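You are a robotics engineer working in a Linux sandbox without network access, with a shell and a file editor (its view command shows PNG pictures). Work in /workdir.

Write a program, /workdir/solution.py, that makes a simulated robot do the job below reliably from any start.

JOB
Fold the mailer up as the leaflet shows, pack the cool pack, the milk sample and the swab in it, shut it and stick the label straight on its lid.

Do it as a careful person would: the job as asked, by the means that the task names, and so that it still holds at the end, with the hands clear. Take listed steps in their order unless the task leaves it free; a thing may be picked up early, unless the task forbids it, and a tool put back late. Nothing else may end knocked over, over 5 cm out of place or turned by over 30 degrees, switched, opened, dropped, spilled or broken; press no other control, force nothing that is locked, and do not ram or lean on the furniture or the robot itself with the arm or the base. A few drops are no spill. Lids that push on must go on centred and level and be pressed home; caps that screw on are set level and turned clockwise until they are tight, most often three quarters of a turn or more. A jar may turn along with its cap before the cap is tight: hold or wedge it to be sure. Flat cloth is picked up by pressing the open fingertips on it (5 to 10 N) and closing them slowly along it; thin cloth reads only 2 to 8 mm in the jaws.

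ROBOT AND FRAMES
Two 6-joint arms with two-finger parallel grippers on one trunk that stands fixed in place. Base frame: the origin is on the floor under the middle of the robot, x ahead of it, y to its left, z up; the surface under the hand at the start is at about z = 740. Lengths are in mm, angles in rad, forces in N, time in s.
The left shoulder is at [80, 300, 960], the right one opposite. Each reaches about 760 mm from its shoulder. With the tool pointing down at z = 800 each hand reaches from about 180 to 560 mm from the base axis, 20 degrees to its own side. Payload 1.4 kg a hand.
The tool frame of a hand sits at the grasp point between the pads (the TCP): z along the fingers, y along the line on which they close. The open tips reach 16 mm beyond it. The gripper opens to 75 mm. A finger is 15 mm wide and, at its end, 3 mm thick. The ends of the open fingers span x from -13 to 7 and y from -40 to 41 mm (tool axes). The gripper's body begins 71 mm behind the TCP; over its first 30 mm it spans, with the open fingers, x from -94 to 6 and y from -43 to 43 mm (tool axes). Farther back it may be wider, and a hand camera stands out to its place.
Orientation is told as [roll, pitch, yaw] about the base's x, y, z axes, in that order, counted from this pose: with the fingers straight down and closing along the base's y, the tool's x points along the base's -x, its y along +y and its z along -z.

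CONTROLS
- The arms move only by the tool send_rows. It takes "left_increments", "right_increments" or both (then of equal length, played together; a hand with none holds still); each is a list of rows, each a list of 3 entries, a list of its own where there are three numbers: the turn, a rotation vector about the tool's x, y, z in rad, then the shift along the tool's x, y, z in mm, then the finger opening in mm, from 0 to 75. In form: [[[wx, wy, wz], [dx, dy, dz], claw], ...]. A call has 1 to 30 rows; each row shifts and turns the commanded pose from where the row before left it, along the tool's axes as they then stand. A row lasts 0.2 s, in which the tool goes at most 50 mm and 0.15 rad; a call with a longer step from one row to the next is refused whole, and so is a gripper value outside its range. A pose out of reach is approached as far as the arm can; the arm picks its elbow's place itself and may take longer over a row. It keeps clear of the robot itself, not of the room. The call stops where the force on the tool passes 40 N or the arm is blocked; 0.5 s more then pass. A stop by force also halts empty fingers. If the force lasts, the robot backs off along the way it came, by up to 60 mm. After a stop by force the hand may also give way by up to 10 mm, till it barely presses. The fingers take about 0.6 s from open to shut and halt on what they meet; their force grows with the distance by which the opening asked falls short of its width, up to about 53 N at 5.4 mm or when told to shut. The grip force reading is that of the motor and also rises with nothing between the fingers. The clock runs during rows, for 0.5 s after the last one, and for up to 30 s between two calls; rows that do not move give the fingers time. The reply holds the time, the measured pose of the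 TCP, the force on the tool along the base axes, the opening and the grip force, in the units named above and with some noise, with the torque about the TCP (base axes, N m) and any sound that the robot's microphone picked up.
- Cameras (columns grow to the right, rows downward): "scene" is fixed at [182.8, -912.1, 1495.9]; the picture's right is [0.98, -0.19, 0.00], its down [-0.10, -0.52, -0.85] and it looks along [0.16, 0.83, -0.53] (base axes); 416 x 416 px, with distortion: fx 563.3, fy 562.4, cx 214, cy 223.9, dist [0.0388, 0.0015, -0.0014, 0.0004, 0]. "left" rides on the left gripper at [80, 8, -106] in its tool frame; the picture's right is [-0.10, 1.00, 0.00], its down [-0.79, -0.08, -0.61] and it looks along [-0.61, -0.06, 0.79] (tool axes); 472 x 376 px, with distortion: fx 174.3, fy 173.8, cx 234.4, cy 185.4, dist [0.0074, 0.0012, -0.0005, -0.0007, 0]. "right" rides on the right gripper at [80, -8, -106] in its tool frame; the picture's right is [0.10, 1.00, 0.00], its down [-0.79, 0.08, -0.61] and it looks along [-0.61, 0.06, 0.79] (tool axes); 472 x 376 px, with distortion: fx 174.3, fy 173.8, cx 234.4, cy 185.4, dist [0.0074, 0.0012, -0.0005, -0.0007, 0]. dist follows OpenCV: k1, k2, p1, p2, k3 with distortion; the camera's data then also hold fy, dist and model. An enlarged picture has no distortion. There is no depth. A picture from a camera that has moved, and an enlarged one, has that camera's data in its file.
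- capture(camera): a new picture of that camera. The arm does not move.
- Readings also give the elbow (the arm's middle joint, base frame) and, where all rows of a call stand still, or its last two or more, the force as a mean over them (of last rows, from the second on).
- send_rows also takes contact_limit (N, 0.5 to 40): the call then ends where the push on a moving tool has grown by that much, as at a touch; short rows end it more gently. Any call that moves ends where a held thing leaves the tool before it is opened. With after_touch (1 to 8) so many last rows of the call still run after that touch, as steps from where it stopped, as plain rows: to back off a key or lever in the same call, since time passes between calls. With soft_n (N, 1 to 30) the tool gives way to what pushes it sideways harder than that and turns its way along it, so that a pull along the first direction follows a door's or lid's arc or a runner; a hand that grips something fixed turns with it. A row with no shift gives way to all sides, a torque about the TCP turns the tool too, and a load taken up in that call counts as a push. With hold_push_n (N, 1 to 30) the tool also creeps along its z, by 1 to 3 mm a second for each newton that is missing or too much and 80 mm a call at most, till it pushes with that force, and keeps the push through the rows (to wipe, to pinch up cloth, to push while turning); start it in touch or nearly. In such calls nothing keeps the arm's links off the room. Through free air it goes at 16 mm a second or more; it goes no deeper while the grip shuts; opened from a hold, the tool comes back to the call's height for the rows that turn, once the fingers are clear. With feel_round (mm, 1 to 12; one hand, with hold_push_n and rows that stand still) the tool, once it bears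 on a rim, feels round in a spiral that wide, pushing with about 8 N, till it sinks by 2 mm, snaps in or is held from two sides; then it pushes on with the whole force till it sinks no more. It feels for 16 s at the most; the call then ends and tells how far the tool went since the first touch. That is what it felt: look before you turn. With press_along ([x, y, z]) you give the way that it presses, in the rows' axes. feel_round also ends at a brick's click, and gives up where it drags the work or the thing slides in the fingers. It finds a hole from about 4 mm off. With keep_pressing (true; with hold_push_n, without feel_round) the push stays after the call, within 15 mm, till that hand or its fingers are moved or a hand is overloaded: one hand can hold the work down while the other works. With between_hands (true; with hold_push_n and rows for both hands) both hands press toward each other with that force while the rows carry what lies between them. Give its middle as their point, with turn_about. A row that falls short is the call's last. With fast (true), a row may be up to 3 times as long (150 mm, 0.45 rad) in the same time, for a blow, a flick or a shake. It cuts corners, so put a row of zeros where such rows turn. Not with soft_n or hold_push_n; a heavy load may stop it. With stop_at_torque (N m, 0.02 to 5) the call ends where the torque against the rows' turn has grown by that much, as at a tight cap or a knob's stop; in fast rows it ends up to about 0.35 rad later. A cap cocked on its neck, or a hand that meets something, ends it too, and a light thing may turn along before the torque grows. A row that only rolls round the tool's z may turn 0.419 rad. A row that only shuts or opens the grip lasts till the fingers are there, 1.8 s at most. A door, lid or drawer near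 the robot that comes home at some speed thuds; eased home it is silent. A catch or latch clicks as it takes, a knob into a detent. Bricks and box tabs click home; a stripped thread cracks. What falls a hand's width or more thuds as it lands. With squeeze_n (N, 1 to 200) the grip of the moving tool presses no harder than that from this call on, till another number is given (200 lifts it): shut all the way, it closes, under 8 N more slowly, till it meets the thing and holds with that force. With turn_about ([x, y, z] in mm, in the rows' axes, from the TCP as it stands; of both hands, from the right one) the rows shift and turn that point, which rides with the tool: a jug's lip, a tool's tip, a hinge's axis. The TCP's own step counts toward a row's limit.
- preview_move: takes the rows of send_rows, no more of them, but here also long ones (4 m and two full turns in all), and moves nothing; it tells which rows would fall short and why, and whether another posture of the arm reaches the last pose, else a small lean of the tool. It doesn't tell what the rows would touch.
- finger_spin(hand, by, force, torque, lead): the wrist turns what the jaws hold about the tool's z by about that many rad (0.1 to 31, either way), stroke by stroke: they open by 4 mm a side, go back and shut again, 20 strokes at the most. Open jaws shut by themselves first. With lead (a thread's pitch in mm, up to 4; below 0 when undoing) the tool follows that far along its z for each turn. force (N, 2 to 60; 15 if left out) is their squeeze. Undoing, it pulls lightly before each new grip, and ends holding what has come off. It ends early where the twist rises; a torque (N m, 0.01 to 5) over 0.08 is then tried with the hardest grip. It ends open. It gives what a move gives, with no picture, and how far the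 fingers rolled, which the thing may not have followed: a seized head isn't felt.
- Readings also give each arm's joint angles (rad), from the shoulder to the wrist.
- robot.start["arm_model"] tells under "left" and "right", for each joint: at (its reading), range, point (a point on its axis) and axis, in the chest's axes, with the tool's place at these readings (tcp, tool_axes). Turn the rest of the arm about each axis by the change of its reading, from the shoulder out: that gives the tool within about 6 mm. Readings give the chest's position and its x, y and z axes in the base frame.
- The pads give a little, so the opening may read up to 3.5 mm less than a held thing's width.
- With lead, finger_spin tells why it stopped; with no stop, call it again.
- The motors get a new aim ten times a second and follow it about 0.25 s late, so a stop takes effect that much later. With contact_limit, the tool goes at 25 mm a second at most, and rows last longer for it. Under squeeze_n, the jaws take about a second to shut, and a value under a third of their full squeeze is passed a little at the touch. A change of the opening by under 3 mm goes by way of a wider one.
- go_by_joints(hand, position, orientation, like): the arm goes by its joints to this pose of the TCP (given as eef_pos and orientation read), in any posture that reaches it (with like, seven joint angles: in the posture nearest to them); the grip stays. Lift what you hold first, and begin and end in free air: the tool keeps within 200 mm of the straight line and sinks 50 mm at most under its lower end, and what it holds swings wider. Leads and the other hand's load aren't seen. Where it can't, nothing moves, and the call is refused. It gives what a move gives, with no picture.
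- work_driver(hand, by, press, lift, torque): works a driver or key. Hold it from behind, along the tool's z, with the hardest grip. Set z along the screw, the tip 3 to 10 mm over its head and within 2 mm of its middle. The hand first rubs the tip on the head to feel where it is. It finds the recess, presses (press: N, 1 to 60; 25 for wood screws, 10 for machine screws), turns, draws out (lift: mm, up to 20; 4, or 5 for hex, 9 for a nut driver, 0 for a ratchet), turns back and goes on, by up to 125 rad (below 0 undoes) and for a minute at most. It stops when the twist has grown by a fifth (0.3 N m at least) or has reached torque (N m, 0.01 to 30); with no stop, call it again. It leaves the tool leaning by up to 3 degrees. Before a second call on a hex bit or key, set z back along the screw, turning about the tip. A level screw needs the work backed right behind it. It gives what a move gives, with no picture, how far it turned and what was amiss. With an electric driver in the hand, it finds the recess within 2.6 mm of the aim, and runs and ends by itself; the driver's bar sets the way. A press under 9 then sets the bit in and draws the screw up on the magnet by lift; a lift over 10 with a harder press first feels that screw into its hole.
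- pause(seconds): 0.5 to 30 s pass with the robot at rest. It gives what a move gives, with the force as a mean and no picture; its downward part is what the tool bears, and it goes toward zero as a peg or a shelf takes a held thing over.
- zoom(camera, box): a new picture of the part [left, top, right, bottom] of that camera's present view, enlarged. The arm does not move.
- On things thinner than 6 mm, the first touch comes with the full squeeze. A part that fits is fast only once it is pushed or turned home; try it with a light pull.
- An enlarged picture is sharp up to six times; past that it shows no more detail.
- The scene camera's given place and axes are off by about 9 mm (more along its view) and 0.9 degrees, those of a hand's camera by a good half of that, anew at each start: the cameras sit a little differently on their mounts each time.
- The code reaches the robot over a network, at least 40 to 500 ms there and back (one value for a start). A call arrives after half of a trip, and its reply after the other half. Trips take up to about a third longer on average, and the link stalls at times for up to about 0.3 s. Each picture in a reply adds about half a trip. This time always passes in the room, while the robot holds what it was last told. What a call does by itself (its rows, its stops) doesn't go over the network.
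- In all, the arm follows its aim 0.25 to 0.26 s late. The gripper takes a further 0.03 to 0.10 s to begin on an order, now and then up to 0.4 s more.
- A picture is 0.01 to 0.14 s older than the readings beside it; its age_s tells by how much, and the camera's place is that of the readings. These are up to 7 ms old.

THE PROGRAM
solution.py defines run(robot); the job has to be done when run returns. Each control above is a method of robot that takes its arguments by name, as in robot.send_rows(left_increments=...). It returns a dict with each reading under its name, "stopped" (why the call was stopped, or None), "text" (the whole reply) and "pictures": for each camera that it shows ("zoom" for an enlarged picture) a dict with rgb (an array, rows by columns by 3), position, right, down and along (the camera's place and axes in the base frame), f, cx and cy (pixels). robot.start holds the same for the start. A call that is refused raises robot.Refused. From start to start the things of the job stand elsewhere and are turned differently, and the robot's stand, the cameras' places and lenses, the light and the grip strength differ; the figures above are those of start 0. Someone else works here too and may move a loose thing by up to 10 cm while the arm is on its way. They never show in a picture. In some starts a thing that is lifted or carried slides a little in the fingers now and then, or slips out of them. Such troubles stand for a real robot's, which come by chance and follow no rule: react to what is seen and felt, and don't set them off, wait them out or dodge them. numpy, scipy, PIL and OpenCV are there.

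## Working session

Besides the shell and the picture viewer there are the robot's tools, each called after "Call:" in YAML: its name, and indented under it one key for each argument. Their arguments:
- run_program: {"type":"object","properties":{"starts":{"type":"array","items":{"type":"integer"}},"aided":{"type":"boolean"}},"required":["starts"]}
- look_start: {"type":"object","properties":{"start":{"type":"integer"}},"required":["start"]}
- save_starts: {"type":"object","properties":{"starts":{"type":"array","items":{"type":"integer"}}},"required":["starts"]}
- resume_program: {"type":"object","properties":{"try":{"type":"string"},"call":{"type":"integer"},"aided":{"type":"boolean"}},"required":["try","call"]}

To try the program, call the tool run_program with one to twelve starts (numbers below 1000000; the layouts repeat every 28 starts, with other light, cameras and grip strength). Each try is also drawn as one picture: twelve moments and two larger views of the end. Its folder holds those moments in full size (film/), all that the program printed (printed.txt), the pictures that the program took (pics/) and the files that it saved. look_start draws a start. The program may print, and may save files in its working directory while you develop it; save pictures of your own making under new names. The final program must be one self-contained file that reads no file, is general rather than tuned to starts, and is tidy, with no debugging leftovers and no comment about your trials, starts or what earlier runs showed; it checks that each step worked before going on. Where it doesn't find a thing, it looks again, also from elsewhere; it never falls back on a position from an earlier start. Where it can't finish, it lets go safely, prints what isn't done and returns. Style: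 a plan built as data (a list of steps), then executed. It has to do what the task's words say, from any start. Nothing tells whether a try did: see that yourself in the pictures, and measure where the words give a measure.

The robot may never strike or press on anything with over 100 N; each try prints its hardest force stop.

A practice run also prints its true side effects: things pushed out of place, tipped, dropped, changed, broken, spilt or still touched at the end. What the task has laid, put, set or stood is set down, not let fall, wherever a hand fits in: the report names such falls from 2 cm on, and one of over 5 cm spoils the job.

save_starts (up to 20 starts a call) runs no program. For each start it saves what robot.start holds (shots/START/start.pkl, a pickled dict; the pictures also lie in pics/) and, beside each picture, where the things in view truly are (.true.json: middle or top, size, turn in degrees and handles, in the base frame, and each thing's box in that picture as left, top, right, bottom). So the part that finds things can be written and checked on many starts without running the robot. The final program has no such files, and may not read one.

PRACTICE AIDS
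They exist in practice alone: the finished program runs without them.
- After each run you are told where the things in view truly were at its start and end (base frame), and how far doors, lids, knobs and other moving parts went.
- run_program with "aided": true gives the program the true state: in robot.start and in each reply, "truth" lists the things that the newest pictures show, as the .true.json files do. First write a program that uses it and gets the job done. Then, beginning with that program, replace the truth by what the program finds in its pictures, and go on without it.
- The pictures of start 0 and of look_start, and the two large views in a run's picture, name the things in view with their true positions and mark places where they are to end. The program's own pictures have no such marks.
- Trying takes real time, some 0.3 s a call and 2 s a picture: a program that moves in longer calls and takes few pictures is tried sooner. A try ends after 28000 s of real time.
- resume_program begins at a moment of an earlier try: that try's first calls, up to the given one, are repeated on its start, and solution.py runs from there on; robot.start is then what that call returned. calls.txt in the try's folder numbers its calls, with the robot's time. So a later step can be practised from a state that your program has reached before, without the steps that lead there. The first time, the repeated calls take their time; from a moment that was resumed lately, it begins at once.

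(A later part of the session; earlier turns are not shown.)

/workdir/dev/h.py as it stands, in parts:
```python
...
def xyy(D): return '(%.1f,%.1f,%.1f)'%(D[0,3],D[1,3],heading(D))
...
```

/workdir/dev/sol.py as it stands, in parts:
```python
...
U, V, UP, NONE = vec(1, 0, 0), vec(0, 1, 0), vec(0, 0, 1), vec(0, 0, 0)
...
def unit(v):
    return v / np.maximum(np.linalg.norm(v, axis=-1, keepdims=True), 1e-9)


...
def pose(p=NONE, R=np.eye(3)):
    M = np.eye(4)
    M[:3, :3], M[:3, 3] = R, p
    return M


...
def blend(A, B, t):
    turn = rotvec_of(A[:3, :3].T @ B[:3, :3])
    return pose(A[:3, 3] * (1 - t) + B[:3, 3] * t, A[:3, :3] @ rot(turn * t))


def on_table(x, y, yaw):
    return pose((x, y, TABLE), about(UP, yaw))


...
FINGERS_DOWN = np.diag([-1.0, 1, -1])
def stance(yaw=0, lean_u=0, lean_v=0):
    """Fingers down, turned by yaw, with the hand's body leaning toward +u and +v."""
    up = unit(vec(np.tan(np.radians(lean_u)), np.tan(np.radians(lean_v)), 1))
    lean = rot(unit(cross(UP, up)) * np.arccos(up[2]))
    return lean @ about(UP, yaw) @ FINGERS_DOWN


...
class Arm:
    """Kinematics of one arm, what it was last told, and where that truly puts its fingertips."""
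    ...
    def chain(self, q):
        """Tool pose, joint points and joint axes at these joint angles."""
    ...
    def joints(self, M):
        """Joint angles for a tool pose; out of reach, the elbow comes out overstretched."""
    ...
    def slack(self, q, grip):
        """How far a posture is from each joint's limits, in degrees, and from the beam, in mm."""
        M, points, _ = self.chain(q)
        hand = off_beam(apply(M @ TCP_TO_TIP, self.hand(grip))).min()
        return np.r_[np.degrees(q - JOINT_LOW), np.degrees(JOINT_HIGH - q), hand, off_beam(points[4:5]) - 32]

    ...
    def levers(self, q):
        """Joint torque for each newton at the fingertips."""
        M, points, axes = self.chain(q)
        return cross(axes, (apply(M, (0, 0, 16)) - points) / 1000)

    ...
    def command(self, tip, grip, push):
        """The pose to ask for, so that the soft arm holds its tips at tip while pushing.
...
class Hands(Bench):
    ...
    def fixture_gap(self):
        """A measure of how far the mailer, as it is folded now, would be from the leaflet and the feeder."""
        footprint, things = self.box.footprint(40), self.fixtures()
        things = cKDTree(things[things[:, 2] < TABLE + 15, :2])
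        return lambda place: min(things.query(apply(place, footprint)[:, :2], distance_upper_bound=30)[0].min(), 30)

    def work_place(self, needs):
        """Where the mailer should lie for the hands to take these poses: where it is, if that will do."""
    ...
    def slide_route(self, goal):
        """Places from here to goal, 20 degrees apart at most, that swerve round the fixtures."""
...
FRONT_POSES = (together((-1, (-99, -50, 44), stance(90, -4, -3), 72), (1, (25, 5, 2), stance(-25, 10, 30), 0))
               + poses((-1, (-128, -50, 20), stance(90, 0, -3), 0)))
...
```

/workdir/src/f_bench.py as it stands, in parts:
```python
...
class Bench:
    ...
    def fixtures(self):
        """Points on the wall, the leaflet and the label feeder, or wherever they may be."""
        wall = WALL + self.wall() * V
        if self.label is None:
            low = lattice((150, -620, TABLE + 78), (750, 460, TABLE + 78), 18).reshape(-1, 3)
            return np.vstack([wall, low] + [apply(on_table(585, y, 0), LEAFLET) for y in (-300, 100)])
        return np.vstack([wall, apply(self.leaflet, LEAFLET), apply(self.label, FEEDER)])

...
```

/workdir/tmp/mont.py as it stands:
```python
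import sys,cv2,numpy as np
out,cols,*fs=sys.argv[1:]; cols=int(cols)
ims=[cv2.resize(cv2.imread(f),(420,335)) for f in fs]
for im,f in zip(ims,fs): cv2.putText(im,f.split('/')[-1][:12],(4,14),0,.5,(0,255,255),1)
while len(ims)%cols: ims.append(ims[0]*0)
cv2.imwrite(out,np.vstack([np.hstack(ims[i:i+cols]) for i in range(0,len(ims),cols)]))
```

View /workdir/runs/094_start144/film.png

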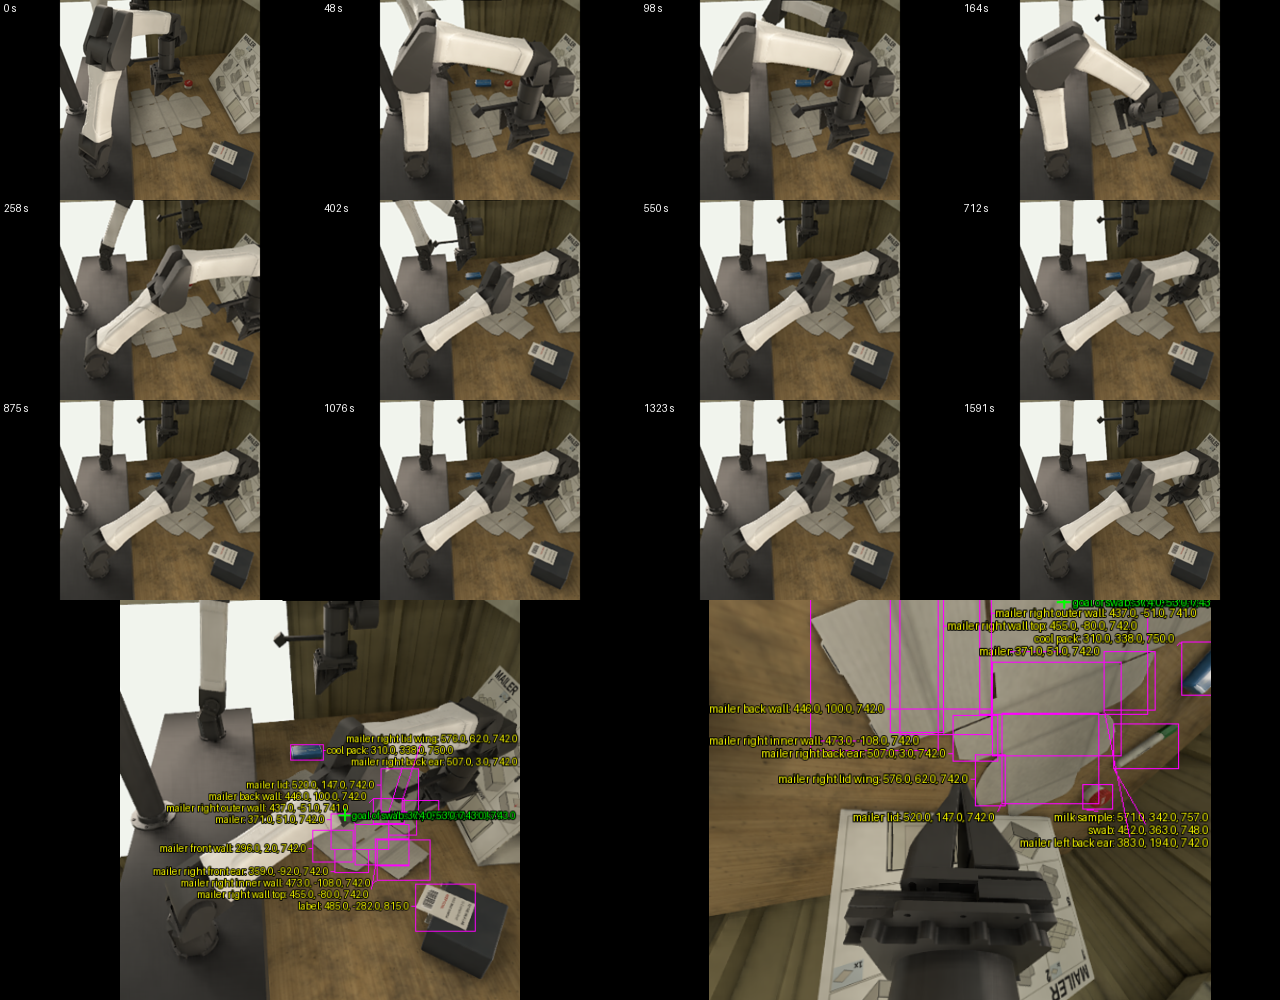

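```bash
cd /workdir; python tmp/mont.py tmp/m.png 3 runs/094_start144/film/0[345]*.png; sed -n '196,256p' runs/094_start144/calls.txt | tr '\n' ';' | cut -c1-1500; echo; grep -v ' pv ' runs/094_start144/log.txt | awk '/## 2 /{f=1} f' | cut -c1-150 | head -24; sed -n 125,188p src/b_arm.py
```

```text
196 248.9 s send_rows;197 249.3 s capture;198 251.2 s preview_move;199 253.0 s send_rows;200 253.4 s zoom;201 257.5 s preview_move;202 259.4 s send_rows;203 259.8 s zoom;204 260.6 s preview_move;205 262.6 s send_rows;206 263.0 s zoom;207 267.9 s send_rows;208 269.5 s send_rows;209 269.9 s preview_move;210 271.8 s send_rows;211 273.3 s send_rows;212 275.0 s send_rows;213 276.5 s send_rows;214 278.7 s send_rows;215 279.8 s preview_move;216 284.1 s send_rows;217 284.4 s zoom;218 285.2 s preview_move;219 288.9 s send_rows;220 289.3 s zoom;221 289.9 s preview_move;222 294.4 s send_rows;223 294.8 s zoom;224 295.6 s preview_move;225 298.3 s send_rows;226 298.6 s capture;227 299.3 s preview_move;228 301.8 s send_rows;229 302.1 s capture;230 302.8 s preview_move;231 307.0 s send_rows;232 307.3 s capture;233 308.0 s preview_move;234 312.9 s send_rows;235 313.2 s zoom;236 314.7 s preview_move;237 317.5 s send_rows;238 317.9 s zoom;239 323.0 s send_rows;240 324.5 s send_rows;241 325.0 s preview_move;242 327.3 s send_rows;243 328.9 s send_rows;244 330.5 s send_rows;245 332.0 s send_rows;246 334.1 s send_rows;247 334.8 s preview_move;248 341.4 s send_rows;249 343.2 s send_rows;250 343.9 s preview_move;251 347.5 s send_rows;252 349.4 s send_rows;253 355.6 s send_rows;254 358.6 s send_rows;255 361.7 s send_rows;256 362.7 s go_by_joints;

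## 2 lift the front wall off the table @ 200
## 203 inspect cool pack (-1.0,-2.1,-0.7) moved 5
207 carry l[139 232 5]e[-1 0 0]g50.0 | 
208 carry l[140 232 30]e[-0 1 -0]g50.0 | 
211 carry l[105 319 13]e[0 0 0]g50.0 | 
212 carry l[104 320 5]e[-0 1 0]g50.0 | 
213 carry l[103 320 4]e[-1 1 -1]g57.7 | 
214 carry l[103 319 84]e[-2 0 -1]g57.7 | 
## 214 carried cool pack (300.0,340.0,180.0) err (1.3,2.0,-0.3) tilt 0
## 217 inspect milk sample (0.6,0.7,135.3) moved 4
## 235 inspect milk sample (-1.1,4.6,133.3) moved 91
239 carry l[354 142 19]e[-1 0 -0]g43.8 | 
240 carry l[354 143 42]e[-1 1 -2]g43.8 | 
243 carry l[359 281 27]e[-3 1 -0]g43.8 | 
244 carry l[361 281 18]e[-3 1 -0]g43.8 | 
245 carry l[363 281 18]e[-1 1 -0]g53.7 | 
246 carry l[363 281 83]e[-1 2 -2]g53.7 | 
## 246 carried milk sample (560.0,340.0,0.0) err (-0.3,0.4,-133.3) tilt 0
## 246 slide to (350.0,15.0,45.0)
249 press l[1 107 3]e[1 1 1] | 
252 press r[2 -106 5]e[2 0 3] | 
 !! ['stopped in row 20 (right hand): the force on the tool passed its limit at 54 N (the readings are from after the stop); the commanded pose is now
253 slide l[23 88 5]e[0 0 0] r[210 -56 16]e[0 0 0] | M(120,22,23) 
## TROUBLE 253 sol.Trouble: a move ended early (stopped in row 20 (right hand): the force on the tool passed its limit at 54 N (the readings are from 

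    def command(self, tip, grip, push):
        """The pose to ask for, so that the soft arm holds its tips at tip while pushing.

        Near the arm's limits the hand leans about its tips by as little as it has to.
        """
        def loaded(lean):
            q = self.posture(tip @ pose(R=about(lean, 1)))
            give = self.levers(q) @ push / JOINT_STIFFNESS
            return q + give * MOST_GIVE / max(1000 * norm(give @ self.levers(q)), MOST_GIVE)

        def strain(lean):
            return np.r_[lean, 10 * (self.slack(loaded(lean), grip) - 4).clip(None, 0)]

        q = loaded(NONE)
        if self.slack(q, grip).min() < 4:
            lean = least_squares(strain, NONE, ftol=1e-3, max_nfev=12).x
            q = loaded(lean)
            if norm(lean) > 16 or self.slack(q, grip).min() < 1:
                raise NoRoute(f"the {self.name} hand can't reach {tip[:3, 3].round()}")
        return self.chain(q)[0]

    def felt(self, read):
        """The push at the fingertips, told by how far the joints have given way."""
        q = self.joints(read)
        give = self.levers(q) / (JOINT_STIFFNESS * JOINT_PLAY)[:, None]
        return np.linalg.lstsq(give, (self.joints(self.sent) - q) / JOINT_PLAY, rcond=None)[0]

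    def fingers(self, grip, fine=False):
        return np.vstack([self.FINGERS[side, fine] + V * side * grip / 2 for side in (1, -1)])

    def hand(self, grip):
        return np.vstack([self.fingers(grip), self.body, self.load])

    def links(self, tip):
        """Points along the middle of the forearm, the wrist and the wrist's motor."""
        _, points, axes = self.chain(self.joints(tip @ inverse(TCP_TO_TIP)))
        return np.vstack([np.linspace(points[2], points[3], 9), np.linspace(points[3], points[4], 4),
                          points[4] + np.outer((22, 44, 66), axes[4] * self.side),
                          points[4] + np.outer((25, 50, 75), tip[:3, 2])])

    def gap(self, tip, grip, tree):
        """Distance from the hand and forearm to the nearest point of the tree."""
        to_hand = tree.query(apply(tip, self.hand(grip)), distance_upper_bound=40)[0]
        to_links = tree.query(self.links(tip), distance_upper_bound=80)[0] - 38
        return min(to_hand.min(), to_links.min(), 40)

    def link_gap(self, tip, others):
        """Distance between this arm's links and the other arm's."""
        between = np.linalg.norm(self.links(tip)[:, None] - others, axis=2)
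        return (between - LINK_RADII - LINK_RADII[:, None]).min()

    def outline(self, tip, grip):
        """Points on the hand and forearm, as an obstacle for the other arm."""
        round_links = self.links(tip)[:, None] + 36 * np.vstack([np.eye(3), -np.eye(3)])
        return np.vstack([apply(tip, self.hand(grip)), round_links.reshape(-1, 3)])


# What an arm's readings are off by: joint offsets, camera mount, sag under weight, stand.
FAULTS_USUAL = np.r_[np.zeros(12), 0, 0.001, 0, 0.011, 0, 0, np.zeros(6)]
FAULTS_SPREAD = np.r_[[0.05] * 6, [0.007] * 3, 4, 4, 8,
                      0.001, 0.002, 0.003, 0.008, 0.005, 0.001, [0.005] * 3, [8] * 3]
```

View /workdir/tmp/m.png

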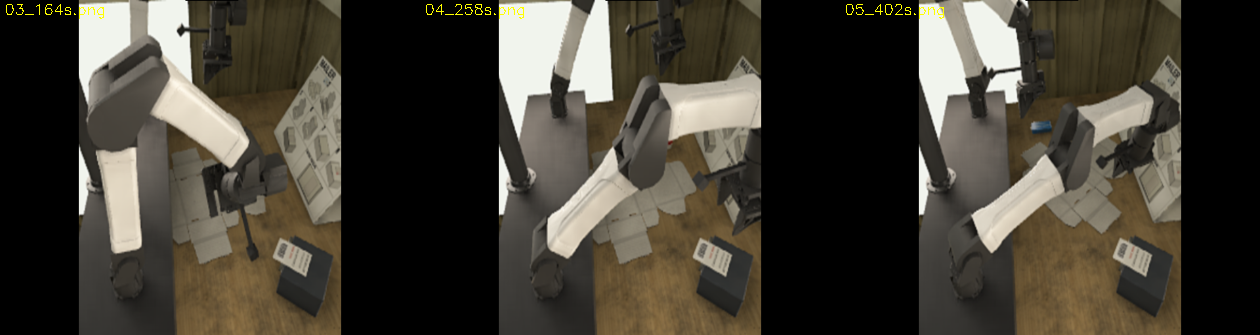

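```bash
cd /workdir; cat > tmp/a.py <<'E'
import sys; sys.path.insert(0,'/workdir/dev')
from h import *
j=pickle.load(open('/workdir/runs/094_start144/state200.pkl','rb'))
print(xyy(j.box.place), xyy(j.leaflet), xyy(j.label))
r=j.slide_route(on_table(350,15,45)); print([xyy(p) for p in r])
gap=j.fixture_gap(); print([gap(p) for p in r], gap(j.box.place))
print(xyy(j.work_place(FRONT_POSES)))
F=j.fixtures(); print(F.min(0),F.max(0))
E
python tmp/a.py; grep -n "def fixtures" -A22 src/f_bench.py; grep -n "def travel" -A25 src/f_bench.py;  grep -n "def obstacles" -A12 src/f_bench.py
```

```text
(241.3,9.3,8.3) (615.0,45.0,0.0) (472.2,-280.2,-40.0)
['(295.6,12.1,26.6)', '(350.0,15.0,45.0)']
[30, np.float64(12.864079727821917)] 30
(350.0,15.0,45.0)
[ 100.  -390.5  740. ] [ 760.  670. 1300.]
13:    def fixtures(self):
14-        """Points on the wall, the leaflet and the label feeder, or wherever they may be."""
15-        wall = WALL + self.wall() * V
16-        if self.label is None:
17-            low = lattice((150, -620, TABLE + 78), (750, 460, TABLE + 78), 18).reshape(-1, 3)
18-            return np.vstack([wall, low] + [apply(on_table(585, y, 0), LEAFLET) for y in (-300, 100)])
19-        return np.vstack([wall, apply(self.leaflet, LEAFLET), apply(self.label, FEEDER)])
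20-
21-    def wall(self):
22-        """How near a wall may be on the left; the leaflet stands in the middle of the table."""
23-        return 465 if self.leaflet is None else self.leaflet[1, 3] + 625
24-
25-    def obstacles(self, but=None):
26-        places = self.items | {name: self.box.place @ place for name, place in self.packed.items()}
27-        items = [apply(place, ITEMS[name].points()) for name, place in places.items() if name != but]
28-        return np.vstack([self.fixtures()] + items + ([self.box.points()] if self.box else []))
29-
30-    def travel(self, arm, goal, grip=None, but=None):
31-        """Takes a hand to goal by a free route; an idle hand in its way is parked first."""
32-        grip, partner = arm.grip if grip is None else grip, self.arm[-arm.side]
33-        if not partner.engaged and self.rig.crowded(arm, goal, grip):
34-            self.park(partner)
35-        try:
30:    def travel(self, arm, goal, grip=None, but=None):
31-        """Takes a hand to goal by a free route; an idle hand in its way is parked first."""
32-        grip, partner = arm.grip if grip is None else grip, self.arm[-arm.side]
33-        if not partner.engaged and self.rig.crowded(arm, goal, grip):
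34-            self.park(partner)
35-        try:
36-            self.rig.travel(arm, goal, grip, self.obstacles(but))
37-        except NoRoute:
38-            if partner.engaged:
39-                raise
40-            self.park(partner)
41-            self.rig.travel(arm, goal, grip, self.obstacles(but))
42-
43-    def go_to_any(self, arm, tips, grip=None):
44-        """Takes a hand to the first of these poses that is free and within its reach."""
45-        things = cKDTree(self.obstacles())
46-        for tip in tips:
47-            with suppress(NoRoute):
48-                if arm.reaches(tip, 3, arm.grip) and arm.gap(tip, arm.grip, things) > 16:
49-                    return self.travel(arm, tip, grip)
50-        raise NoRoute(f"the {arm.name} hand has nowhere to go")
51-
52-    def park(self, arm):
53-        self.rig.travel(arm, pose((330, 300 * arm.side, 950), stance()), arm.grip, self.obstacles())
54-
55-    def masked(self, view):
25:    def obstacles(self, but=None):
26-        places = self.items | {name: self.box.place @ place for name, place in self.packed.items()}
27-        items = [apply(place, ITEMS[name].points()) for name, place in places.items() if name != but]
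28-        return np.vstack([self.fixtures()] + items + ([self.box.points()] if self.box else []))
29-
30-    def travel(self, arm, goal, grip=None, but=None):
31-        """Takes a hand to goal by a free route; an idle hand in its way is parked first."""
32-        grip, partner = arm.grip if grip is None else grip, self.arm[-arm.side]
33-        if not partner.engaged and self.rig.crowded(arm, goal, grip):
34-            self.park(partner)
35-        try:
36-            self.rig.travel(arm, goal, grip, self.obstacles(but))
37-        except NoRoute:
```

```bash
cd /workdir; cat > tmp/a.py <<'E'
import sys; sys.path.insert(0,'/workdir/dev')
from h import *
np.set_printoptions(precision=2)
j=pickle.load(open('/workdir/runs/094_start144/state200.pkl','rb'))
r=[j.box.place]+j.slide_route(on_table(350,15,45)); r[-1]=blend(r[-2],r[-1],1.15)
things=cKDTree(j.fixtures())
for s in (-1,1):
  a=j.arm[s]; g=pose((0,106*s,2),stance(0,20,14*s))
  for A,B in zip(r,r[1:]):
    for t in (0,.5,1):
        T=blend(A@g,B@g,t); q=a.joints(a.command(T,0,-5*UP)); print(s,T[:3,3].round(),q,a.slack(q,0).min().round(),a.slack(q,0).argmin(),a.gap(T,0,things), np.linalg.svd(a.levers(q))[1])
print(j.right.faults)
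j=pickle.load(open(sorted(glob.glob('/workdir/runs/094_start144/state*.pkl'),key=len)[-1],'rb'))
print(j.right.sent, j.right.joints(j.right.sent), j.right.aim, j.right.gap(j.right.aim,0,things))
E
python tmp/a.py; grep -n "^LEAFLET\|^WALL\|^FEEDER" -A2 src/c_things.py; grep -i -n "leaflet\|stand" runs/094_start144/printed.txt | head; python - <<'E'
import json,glob
for f in sorted(glob.glob('/workdir/runs/094_start144/pics/2[67]*.json'))[-3:]:
    d=json.load(open(f)); print(f,{k:d[k] for k in d if k in('position','along','right')})
E
```

```text
-1 [257. -96. 742.] [0.53 0.77 1.87 0.68 1.24 0.37] 41.0 12 40 [0.56 0.35 0.24]
-1 [300. -89. 742.] [0.52 0.93 1.55 0.89 1.28 0.2 ] 37.0 9 40 [0.55 0.38 0.27]
-1 [343. -83. 742.] [0.52 1.12 1.16 1.12 1.32 0.04] 24.0 9 40 [0.54 0.42 0.29]
-1 [343. -83. 742.] [0.52 1.12 1.16 1.12 1.32 0.04] 24.0 9 40 [0.54 0.42 0.29]
-1 [390. -69. 742.] [ 0.54  1.43  0.52  1.46  1.38 -0.12] 4.0 2 40 [0.54 0.46 0.28]
-1 [437. -56. 742.] [ 0.55  1.38  0.53  1.32  1.45 -0.24] 5.0 2 40 [0.59 0.5  0.28]
1 [226. 114. 742.] [0.44 0.59 2.22 0.43 1.18 0.64] 11.0 12 40 [0.57 0.31 0.2 ]
1 [237. 111. 742.] [0.41 0.57 2.25 0.36 1.17 0.77] 16.0 12 40 [0.58 0.31 0.2 ]
1 [248. 107. 742.] [0.38 0.55 2.29 0.29 1.16 0.92] 25.0 12 40 [0.59 0.32 0.19]
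1 [248. 107. 742.] [0.38 0.55 2.29 0.29 1.16 0.92] 25.0 12 40 [0.59 0.32 0.19]
1 [264.  97. 742.] [0.38 0.54 2.32 0.21 1.16 1.12] 41.0 12 40 [0.6  0.33 0.19]
1 [280.  87. 742.] [0.38 0.52 2.36 0.11 1.17 1.32] 40.0 8 40 [0.61 0.35 0.19]
[-0.    0.01  0.01  0.04 -0.   -0.04  0.01  0.    0.02 -1.58  2.83  0.36  0.    0.    0.    0.    0.02  0.   -0.   -0.04 -0.    0.87  2.2   3.72]
[[ -0.98  -0.2    0.02 511.2 ]
 [ -0.18   0.92   0.36 -55.8 ]
 [ -0.09   0.35  -0.93 859.5 ]
 [  0.     0.     0.     1.  ]] [0.37 1.2  0.46 1.32 1.24 0.2 ] [[ -0.97  -0.23  -0.   499.18]
 [ -0.21   0.92   0.33 -56.52]
 [ -0.07   0.33  -0.94 847.27]
 [  0.     0.     0.     1.  ]] 34.394660807967526
47:FEEDER = np.vstack([block(126, 120, 75) + (37, 0, -75), block(100, 70, 4)])
48-
49:LEAFLET = lattice((0, -220, 0), (0, 220, 330), 14).reshape(-1, 3) @ about(V, 12).T
50:WALL = lattice((100, 0, TABLE), (760, 0, 1300), 20).reshape(-1, 3)
/workdir/runs/094_start144/pics/266_left.json {'position': [356.4, 294.2, 1074.7], 'right': [0.02, 0.9994, -0.0286], 'along': [0.7909, -0.0333, -0.611]}
/workdir/runs/094_start144/pics/269_zoom.json {'position': [553.8, 272.8, 965.0], 'right': [0.9925, -0.0072, 0.1222], 'along': [0.0864, -0.6659, -0.7409]}
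/workdir/runs/094_start144/pics/272_zoom.json {'position': [578.6, 217.7, 959.2], 'right': [0.8645, -0.5013, 0.0379], 'along': [-0.0543, -0.1681, -0.9843]}
```

```bash
cd /workdir; nproc; cat > solution.py <<'E'
import sys; sys.path.insert(0,'/workdir/dev')
from h import *
def run(robot):
    r=robot.start
    def show(r): print({k:r[k] for k in r if k.startswith('right_')}, r.get('stopped'))
    show(r)
    a=Arm('right'); M=pose(r['right_eef_pos'],Rotation.from_euler('xyz',r['right_orientation']).as_matrix()@FINGERS_DOWN)
    q=a.joints(M); print(q.round(3).tolist())
    try:
        r=robot.go_by_joints(hand='right',position=list(r['right_eef_pos']),orientation=list(r['right_orientation']),like=np.insert(q,2,0).tolist()); show(r); print(r['text'][:600])
    except robot.Refused as e: print('refused',e)
    try:
        r=robot.go_by_joints(hand='right',position=[400,-100,950],orientation=[0,0,0],like=[0.5,0.4,0,1.3,1.4,1.57,0.5]); show(r); print(r['text'][:600])
    except robot.Refused as e: print('refused',e)
E
```

```text
2
```

Call:
resume_program:
  try: "094_start144"
  call: 258
  aided: true

```text
start 144: the program ran to its end; ended at 369 s after 2 calls; force stops 1, the hardest at 54 N; side effects: none; picture: runs/095_start144/film.png
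truly, at the start (base frame, mm): mailer middle [255.0, 9.0, 741.0], turned -81.0 degrees; cool pack middle [357.0, 257.0, 750.0], turned 172.0 degrees; mailer inside top [259.0, 10.0, 743.0], turned -81.0 degrees; milk sample middle [493.0, 211.0, 757.0], turned -135.0 degrees; swab middle [452.0, 363.0, 748.0], turned 145.0 degrees; label middle [485.0, -282.0, 815.0], turned -130.0 degrees; mailer right outer wall middle [273.0, -111.0, 741.0], turned to -0.0 degrees (shut 90.0, open 0.0); mailer back wall middle [343.0, 23.0, 741.0], turned to -0.0 degrees (shut 90.0, open 0.0); mailer right back ear middle [359.0, -90.0, 741.0], turned to 0.0 degrees (shut 90.0, open 0.0); mailer right wall top middle [278.0, -144.0, 741.0], turned to 0.0 degrees (shut 90.0, open 0.0); mailer front wall middle [167.0, -4.0, 741.0], turned to 0.0 degrees (shut 90.0, open 0.0); mailer right front ear middle [185.0, -116.0, 741.0], turned to -0.0 degrees (shut 90.0, open 0.0); mailer right inner wall middle [283.0, -177.0, 741.0], turned to 0.0 degrees (shut 90.0, open 0.0); mailer left outer wall middle [237.0, 129.0, 741.0], turned to -0.0 degrees (shut 90.0, open 0.0); mailer lid middle [430.0, 36.0, 741.0], turned to -0.0 degrees (shut 90.0, open 0.0); mailer right lid wing middle [447.0, -65.0, 741.0], turned to 0.0 degrees (shut 90.0, open 0.0)
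truly, at the end (base frame, mm): mailer middle [371.0, 51.0, 742.0], turned -57.0 degrees; cool pack middle [310.0, 338.0, 750.0], turned -180.0 degrees; mailer inside top [374.0, 53.0, 743.0], turned -57.0 degrees; milk sample middle [571.0, 342.0, 757.0], turned -133.0 degrees; swab middle [452.0, 363.0, 748.0], turned 145.0 degrees; label middle [485.0, -282.0, 815.0], turned -130.0 degrees; mailer left inner wall middle [268.0, 209.0, 742.0], turned to 0.0 degrees (shut 90.0, open 0.0); mailer right back ear middle [507.0, 3.0, 742.0], turned to 0.4 degrees (shut 90.0, open 0.0); mailer left wall top middle [287.0, 181.0, 742.0], turned to 0.2 degrees (shut 90.0, open 0.0); mailer right wall top middle [455.0, -80.0, 742.0], turned to 1.2 degrees (shut 90.0, open 0.0); mailer right inner wall middle [473.0, -108.0, 742.0], turned to 0.2 degrees (shut 90.0, open 0.0); mailer right outer wall middle [437.0, -51.0, 741.0], turned to 0.0 degrees (shut 90.0, open 0.0); mailer left outer wall middle [305.0, 153.0, 742.0], turned to -0.0 degrees (shut 90.0, open 0.0); mailer left front ear middle [235.0, 98.0, 742.0], turned to -0.0 degrees (shut 90.0, open 0.0); mailer right lid wing middle [576.0, 62.0, 742.0], turned to 0.2 degrees (shut 90.0, open 0.0); mailer left back ear middle [383.0, 194.0, 742.0], turned to 0.0 degrees (shut 90.0, open 0.0)
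truly, parts that move: mailer right outer wall turns from 90 (shut) to 0 (open) degrees: -0 at the start, -0 to -0 on the way, 0 at the end; mailer back wall turns from 90 (shut) to 0 (open) degrees: -0 at the start, -0 to -0 on the way, -0 at the end; mailer right back ear turns from 90 (shut) to 0 (open) degrees: 0 at the start, 0 to 0.4 on the way, 0.4 at the end; mailer right wall top turns from 90 (shut) to 0 (open) degrees: 0 at the start, 0 to 1.4 on the way, 1.2 at the end; mailer front wall turns from 90 (shut) to 0 (open) degrees: 0 at the start, 0 to 0.4 on the way, 0.4 at the end; mailer right front ear turns from 90 (shut) to 0 (open) degrees: -0 at the start, -0 to 0.4 on the way, 0.4 at the end; mailer right inner wall turns from 90 (shut) to 0 (open) degrees: 0 at the start, 0 to 0.2 on the way, 0.2 at the end; mailer left outer wall turns from 90 (shut) to 0 (open) degrees: -0 at the start, -0.1 to -0 on the way, -0 at the end
{'right_eef_pos': [479.8, -27.1, 815.4], 'right_orientation': [0.384, -0.099, 0.538], 'right_ft_force': [0.3, 0.8, -1.5], 'right_moment': [0.02, -0.03, -0.01], 'right_gripper_width': 0.0, 'right_grasp_force': 0.1, 'right_joint angles': [0.457, 1.506, 0.0, 0.021, 1.546, 1.18, -0.087], 'right_elbow': [313.1, -175.0, 976.7]} None
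[0.457, 1.294, 0.458, 1.324, 1.18, -0.087]
{'right_eef_pos': [479.8, -26.9, 815.0], 'right_orientation': [0.384, -0.099, 0.539], 'right_ft_force': [-3.0, -1.2, -2.3], 'right_moment': [-0.01, 0.02, 0.02], 'right_gripper_width': 0.0, 'right_grasp_force': 0.0, 'right_joint angles': [0.457, 1.508, 0.0, 0.021, 1.546, 1.18, -0.087], 'right_elbow': [313.1, -175.0, 976.7]} None
time: 366.9
left_eef_pos: [227.5, 189.4, 909.3]
left_orientation: [-0.321, -0.005, 0.229]
left_ft_force: [1.4, -0.8, 0.7]
left_moment: [-0.04, 0.03, 0.0]
left_gripper_width: 0.0
left_grasp_force: 42.8
left_joint angles: [0.246, -0.262, 0.0, 2.374, 0.874, 1.29, 0.496]
left_elbow: [16.0, 312.7, 1216.5]
right_eef_pos: [479.8, -26.9, 815.0]
right_orientation: [0.384, -0.099, 0.539]
right_ft_force: [-3.0, -1.2, -2.3]
right_moment: [-0.01, 0.02, 0.02]
right_gripper_width: 0.0
right_grasp_force: 0.0
right_joint angles: [0.457, 1.508, 0.0, 0.021, 1.546, 1.18, -0.087]
right_elbow: [313.1, -175.0, 976.7
{'right_eef_pos': [512.4, -36.1, 911.5], 'right_orientation': [0.166, -0.239, 0.094], 'right_ft_force': [4.1, 1.4, 0.4], 'right_moment': [0.06, -0.08, 0.02], 'right_gripper_width': 0.0, 'right_grasp_force': 0.0, 'right_joint angles': [0.476, 1.292, 0.0, 0.023, 1.543, 1.504, 0.372], 'right_elbow': [304.5, -174.0, 1030.3]} None
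time: 368.4
left_eef_pos: [227.5, 189.4, 909.2]
left_orientation: [-0.321, -0.005, 0.229]
left_ft_force: [1.3, -0.5, -0.7]
left_moment: [-0.01, 0.02, 0.0]
left_gripper_width: 0.0
left_grasp_force: 42.5
left_joint angles: [0.246, -0.262, 0.0, 2.374, 0.874, 1.29, 0.496]
left_elbow: [16.0, 312.7, 1216.5]
right_eef_pos: [512.4, -36.1, 911.5]
right_orientation: [0.166, -0.239, 0.094]
right_ft_force: [4.1, 1.4, 0.4]
right_moment: [0.06, -0.08, 0.02]
right_gripper_width: 0.0
right_grasp_force: 0.0
right_joint angles: [0.476, 1.292, 0.0, 0.023, 1.543, 1.504, 0.372]
right_elbow: [304.5, -174.0, 1030.3]
```

```bash
cd /workdir; cat > solution.py <<'E'
import sys; sys.path.insert(0,'/workdir/dev')
from h import *
def run(robot):
    r=robot.start
    def show(t,r): print(t,r['right_eef_pos'],r['right_joint angles'],r['right_ft_force'], r.get('stopped'))
    def rd(r): return pose(r['right_eef_pos'],Rotation.from_euler('xyz',r['right_orientation']).as_matrix()@FINGERS_DOWN)
    a=Arm('right')
    def joints(q,like=True):
        M=a.chain(q)[0]; o=Rotation.from_matrix(M[:3,:3]@FINGERS_DOWN.T).as_euler('xyz')
        return robot.go_by_joints(hand='right',position=M[:3,3].tolist(),orientation=o.tolist(),like=np.insert(q,2,0).tolist())
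    q=np.array(r['right_joint angles'])[[0,1,3,4,5,6]]
    for name,qq in [('up',q+(0,-.35,0.05,-.1,0,0)),('straight',q+(0,-.45,0.22,-.2,0,0)),('bent',q+(0,-.7,.8,-.3,0,0))]:
        try: r=joints(qq); show(name,r)
        except robot.Refused as e: print(name,'refused',e)
    if r['right_joint angles'][3]<.3:
        q=np.array(r['right_joint angles'])[[0,1,3,4,5,6]]; M,pts,_=a.chain(q); out=unit(pts[3]-pts[1]); M=rd(r)
        r=robot.send_rows(right_increments=[[[0,0,0],(M[:3,:3].T@out*4).tolist(),0]]*5); show('out',r); print(r['text'][:200])
        r=joints(q+(0,-.3,.8,-.3,0,0)); show('bent',r)
E
```

```text
(no output)
```

Call:
resume_program:
  try: "094_start144"
  call: 258

```text
start 144: the program ran to its end; ended at 373 s after 5 calls; force stops 0; side effects: none; picture: runs/096_start144/film.png
truly, at the start (base frame, mm): mailer middle [255.0, 9.0, 741.0], turned -81.0 degrees; cool pack middle [357.0, 257.0, 750.0], turned 172.0 degrees; mailer inside top [259.0, 10.0, 743.0], turned -81.0 degrees; milk sample middle [493.0, 211.0, 757.0], turned -135.0 degrees; swab middle [452.0, 363.0, 748.0], turned 145.0 degrees; label middle [485.0, -282.0, 815.0], turned -130.0 degrees; mailer right outer wall middle [273.0, -111.0, 741.0], turned to -0.0 degrees (shut 90.0, open 0.0); mailer back wall middle [343.0, 23.0, 741.0], turned to -0.0 degrees (shut 90.0, open 0.0); mailer right back ear middle [359.0, -90.0, 741.0], turned to 0.0 degrees (shut 90.0, open 0.0); mailer right wall top middle [278.0, -144.0, 741.0], turned to 0.0 degrees (shut 90.0, open 0.0); mailer front wall middle [167.0, -4.0, 741.0], turned to 0.0 degrees (shut 90.0, open 0.0); mailer right front ear middle [185.0, -116.0, 741.0], turned to -0.0 degrees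 (shut 90.0, open 0.0); mailer right inner wall middle [283.0, -177.0, 741.0], turned to 0.0 degrees (shut 90.0, open 0.0); mailer left outer wall middle [237.0, 129.0, 741.0], turned to -0.0 degrees (shut 90.0, open 0.0); mailer lid middle [430.0, 36.0, 741.0], turned to -0.0 degrees (shut 90.0, open 0.0); mailer right lid wing middle [447.0, -65.0, 741.0], turned to 0.0 degrees (shut 90.0, open 0.0)
truly, at the end (base frame, mm): mailer middle [371.0, 51.0, 742.0], turned -57.0 degrees; cool pack middle [310.0, 338.0, 750.0], turned -180.0 degrees; mailer inside top [374.0, 53.0, 743.0], turned -57.0 degrees; milk sample middle [571.0, 342.0, 757.0], turned -133.0 degrees; swab middle [452.0, 363.0, 748.0], turned 145.0 degrees; label middle [485.0, -282.0, 815.0], turned -130.0 degrees; mailer right outer wall middle [437.0, -51.0, 741.0], turned to 0.0 degrees (shut 90.0, open 0.0); mailer right wall top middle [455.0, -80.0, 742.0], turned to 1.2 degrees (shut 90.0, open 0.0); mailer right inner wall middle [473.0, -108.0, 742.0], turned to 0.2 degrees (shut 90.0, open 0.0); mailer right front ear middle [359.0, -92.0, 742.0], turned to 0.4 degrees (shut 90.0, open 0.0); mailer right back ear middle [507.0, 3.0, 742.0], turned to 0.4 degrees (shut 90.0, open 0.0); mailer left inner wall middle [268.0, 209.0, 742.0], turned to 0.0 degrees (shut 90.0, open 0.0); mailer left wall top middle [287.0, 181.0, 742.0], turned to 0.2 degrees (shut 90.0, open 0.0); mailer front wall middle [296.0, 2.0, 742.0], turned to 0.4 degrees (shut 90.0, open 0.0); mailer left outer wall middle [305.0, 153.0, 742.0], turned to -0.0 degrees (shut 90.0, open 0.0); mailer left front ear middle [235.0, 98.0, 742.0], turned to -0.0 degrees (shut 90.0, open 0.0)
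truly, parts that move: mailer right outer wall turns from 90 (shut) to 0 (open) degrees: -0 at the start, -0 to -0 on the way, 0 at the end; mailer back wall turns from 90 (shut) to 0 (open) degrees: -0 at the start, -0 to -0 on the way, -0 at the end; mailer right back ear turns from 90 (shut) to 0 (open) degrees: 0 at the start, 0 to 0.4 on the way, 0.4 at the end; mailer right wall top turns from 90 (shut) to 0 (open) degrees: 0 at the start, 0 to 1.2 on the way, 1.2 at the end; mailer front wall turns from 90 (shut) to 0 (open) degrees: 0 at the start, 0 to 0.4 on the way, 0.4 at the end; mailer right front ear turns from 90 (shut) to 0 (open) degrees: -0 at the start, -0 to 0.4 on the way, 0.4 at the end; mailer right inner wall turns from 90 (shut) to 0 (open) degrees: 0 at the start, 0 to 0.2 on the way, 0.2 at the end; mailer left outer wall turns from 90 (shut) to 0 (open) degrees: -0 at the start, -0 to -0 on the way, -0 at the end
up [514.5, -10.3, 979.3] [0.457, 1.15, 0.0, 0.087, 1.443, 1.182, -0.087] [-4.4, -1.8, -4.5] None
straight [519.3, -8.0, 992.1] [0.457, 1.08, 0.0, 0.192, 1.368, 1.18, -0.087] [0.3, 0.6, 1.7] None
bent [497.4, -13.4, 957.7] [0.463, 1.22, 0.0, 0.021, 1.543, 1.176, -0.059] [2.4, 1.4, 1.4] None
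out [481.7, -25.3, 968.3] [0.459, 1.075, 0.0, 0.262, 1.515, 1.18, -0.086] [-1.8, -2.4, 1.9] None
time: 371.4
left_eef_pos: [227.5, 189.5, 909.2]
left_orientation: [-0.321, -0.005, 0.229]
left_ft_force: [1.4, -1.4, 1.2]
left_moment: [-0.04, 0.03, 0.0]
left_gripper_width: 0.0
left_grasp_force: 42.8
bent [460.6, -31.4, 908.9] [0.464, 0.911, 0.0, 0.822, 1.227, 1.18, -0.059] [-8.6, -4.2, -0.5] None
```

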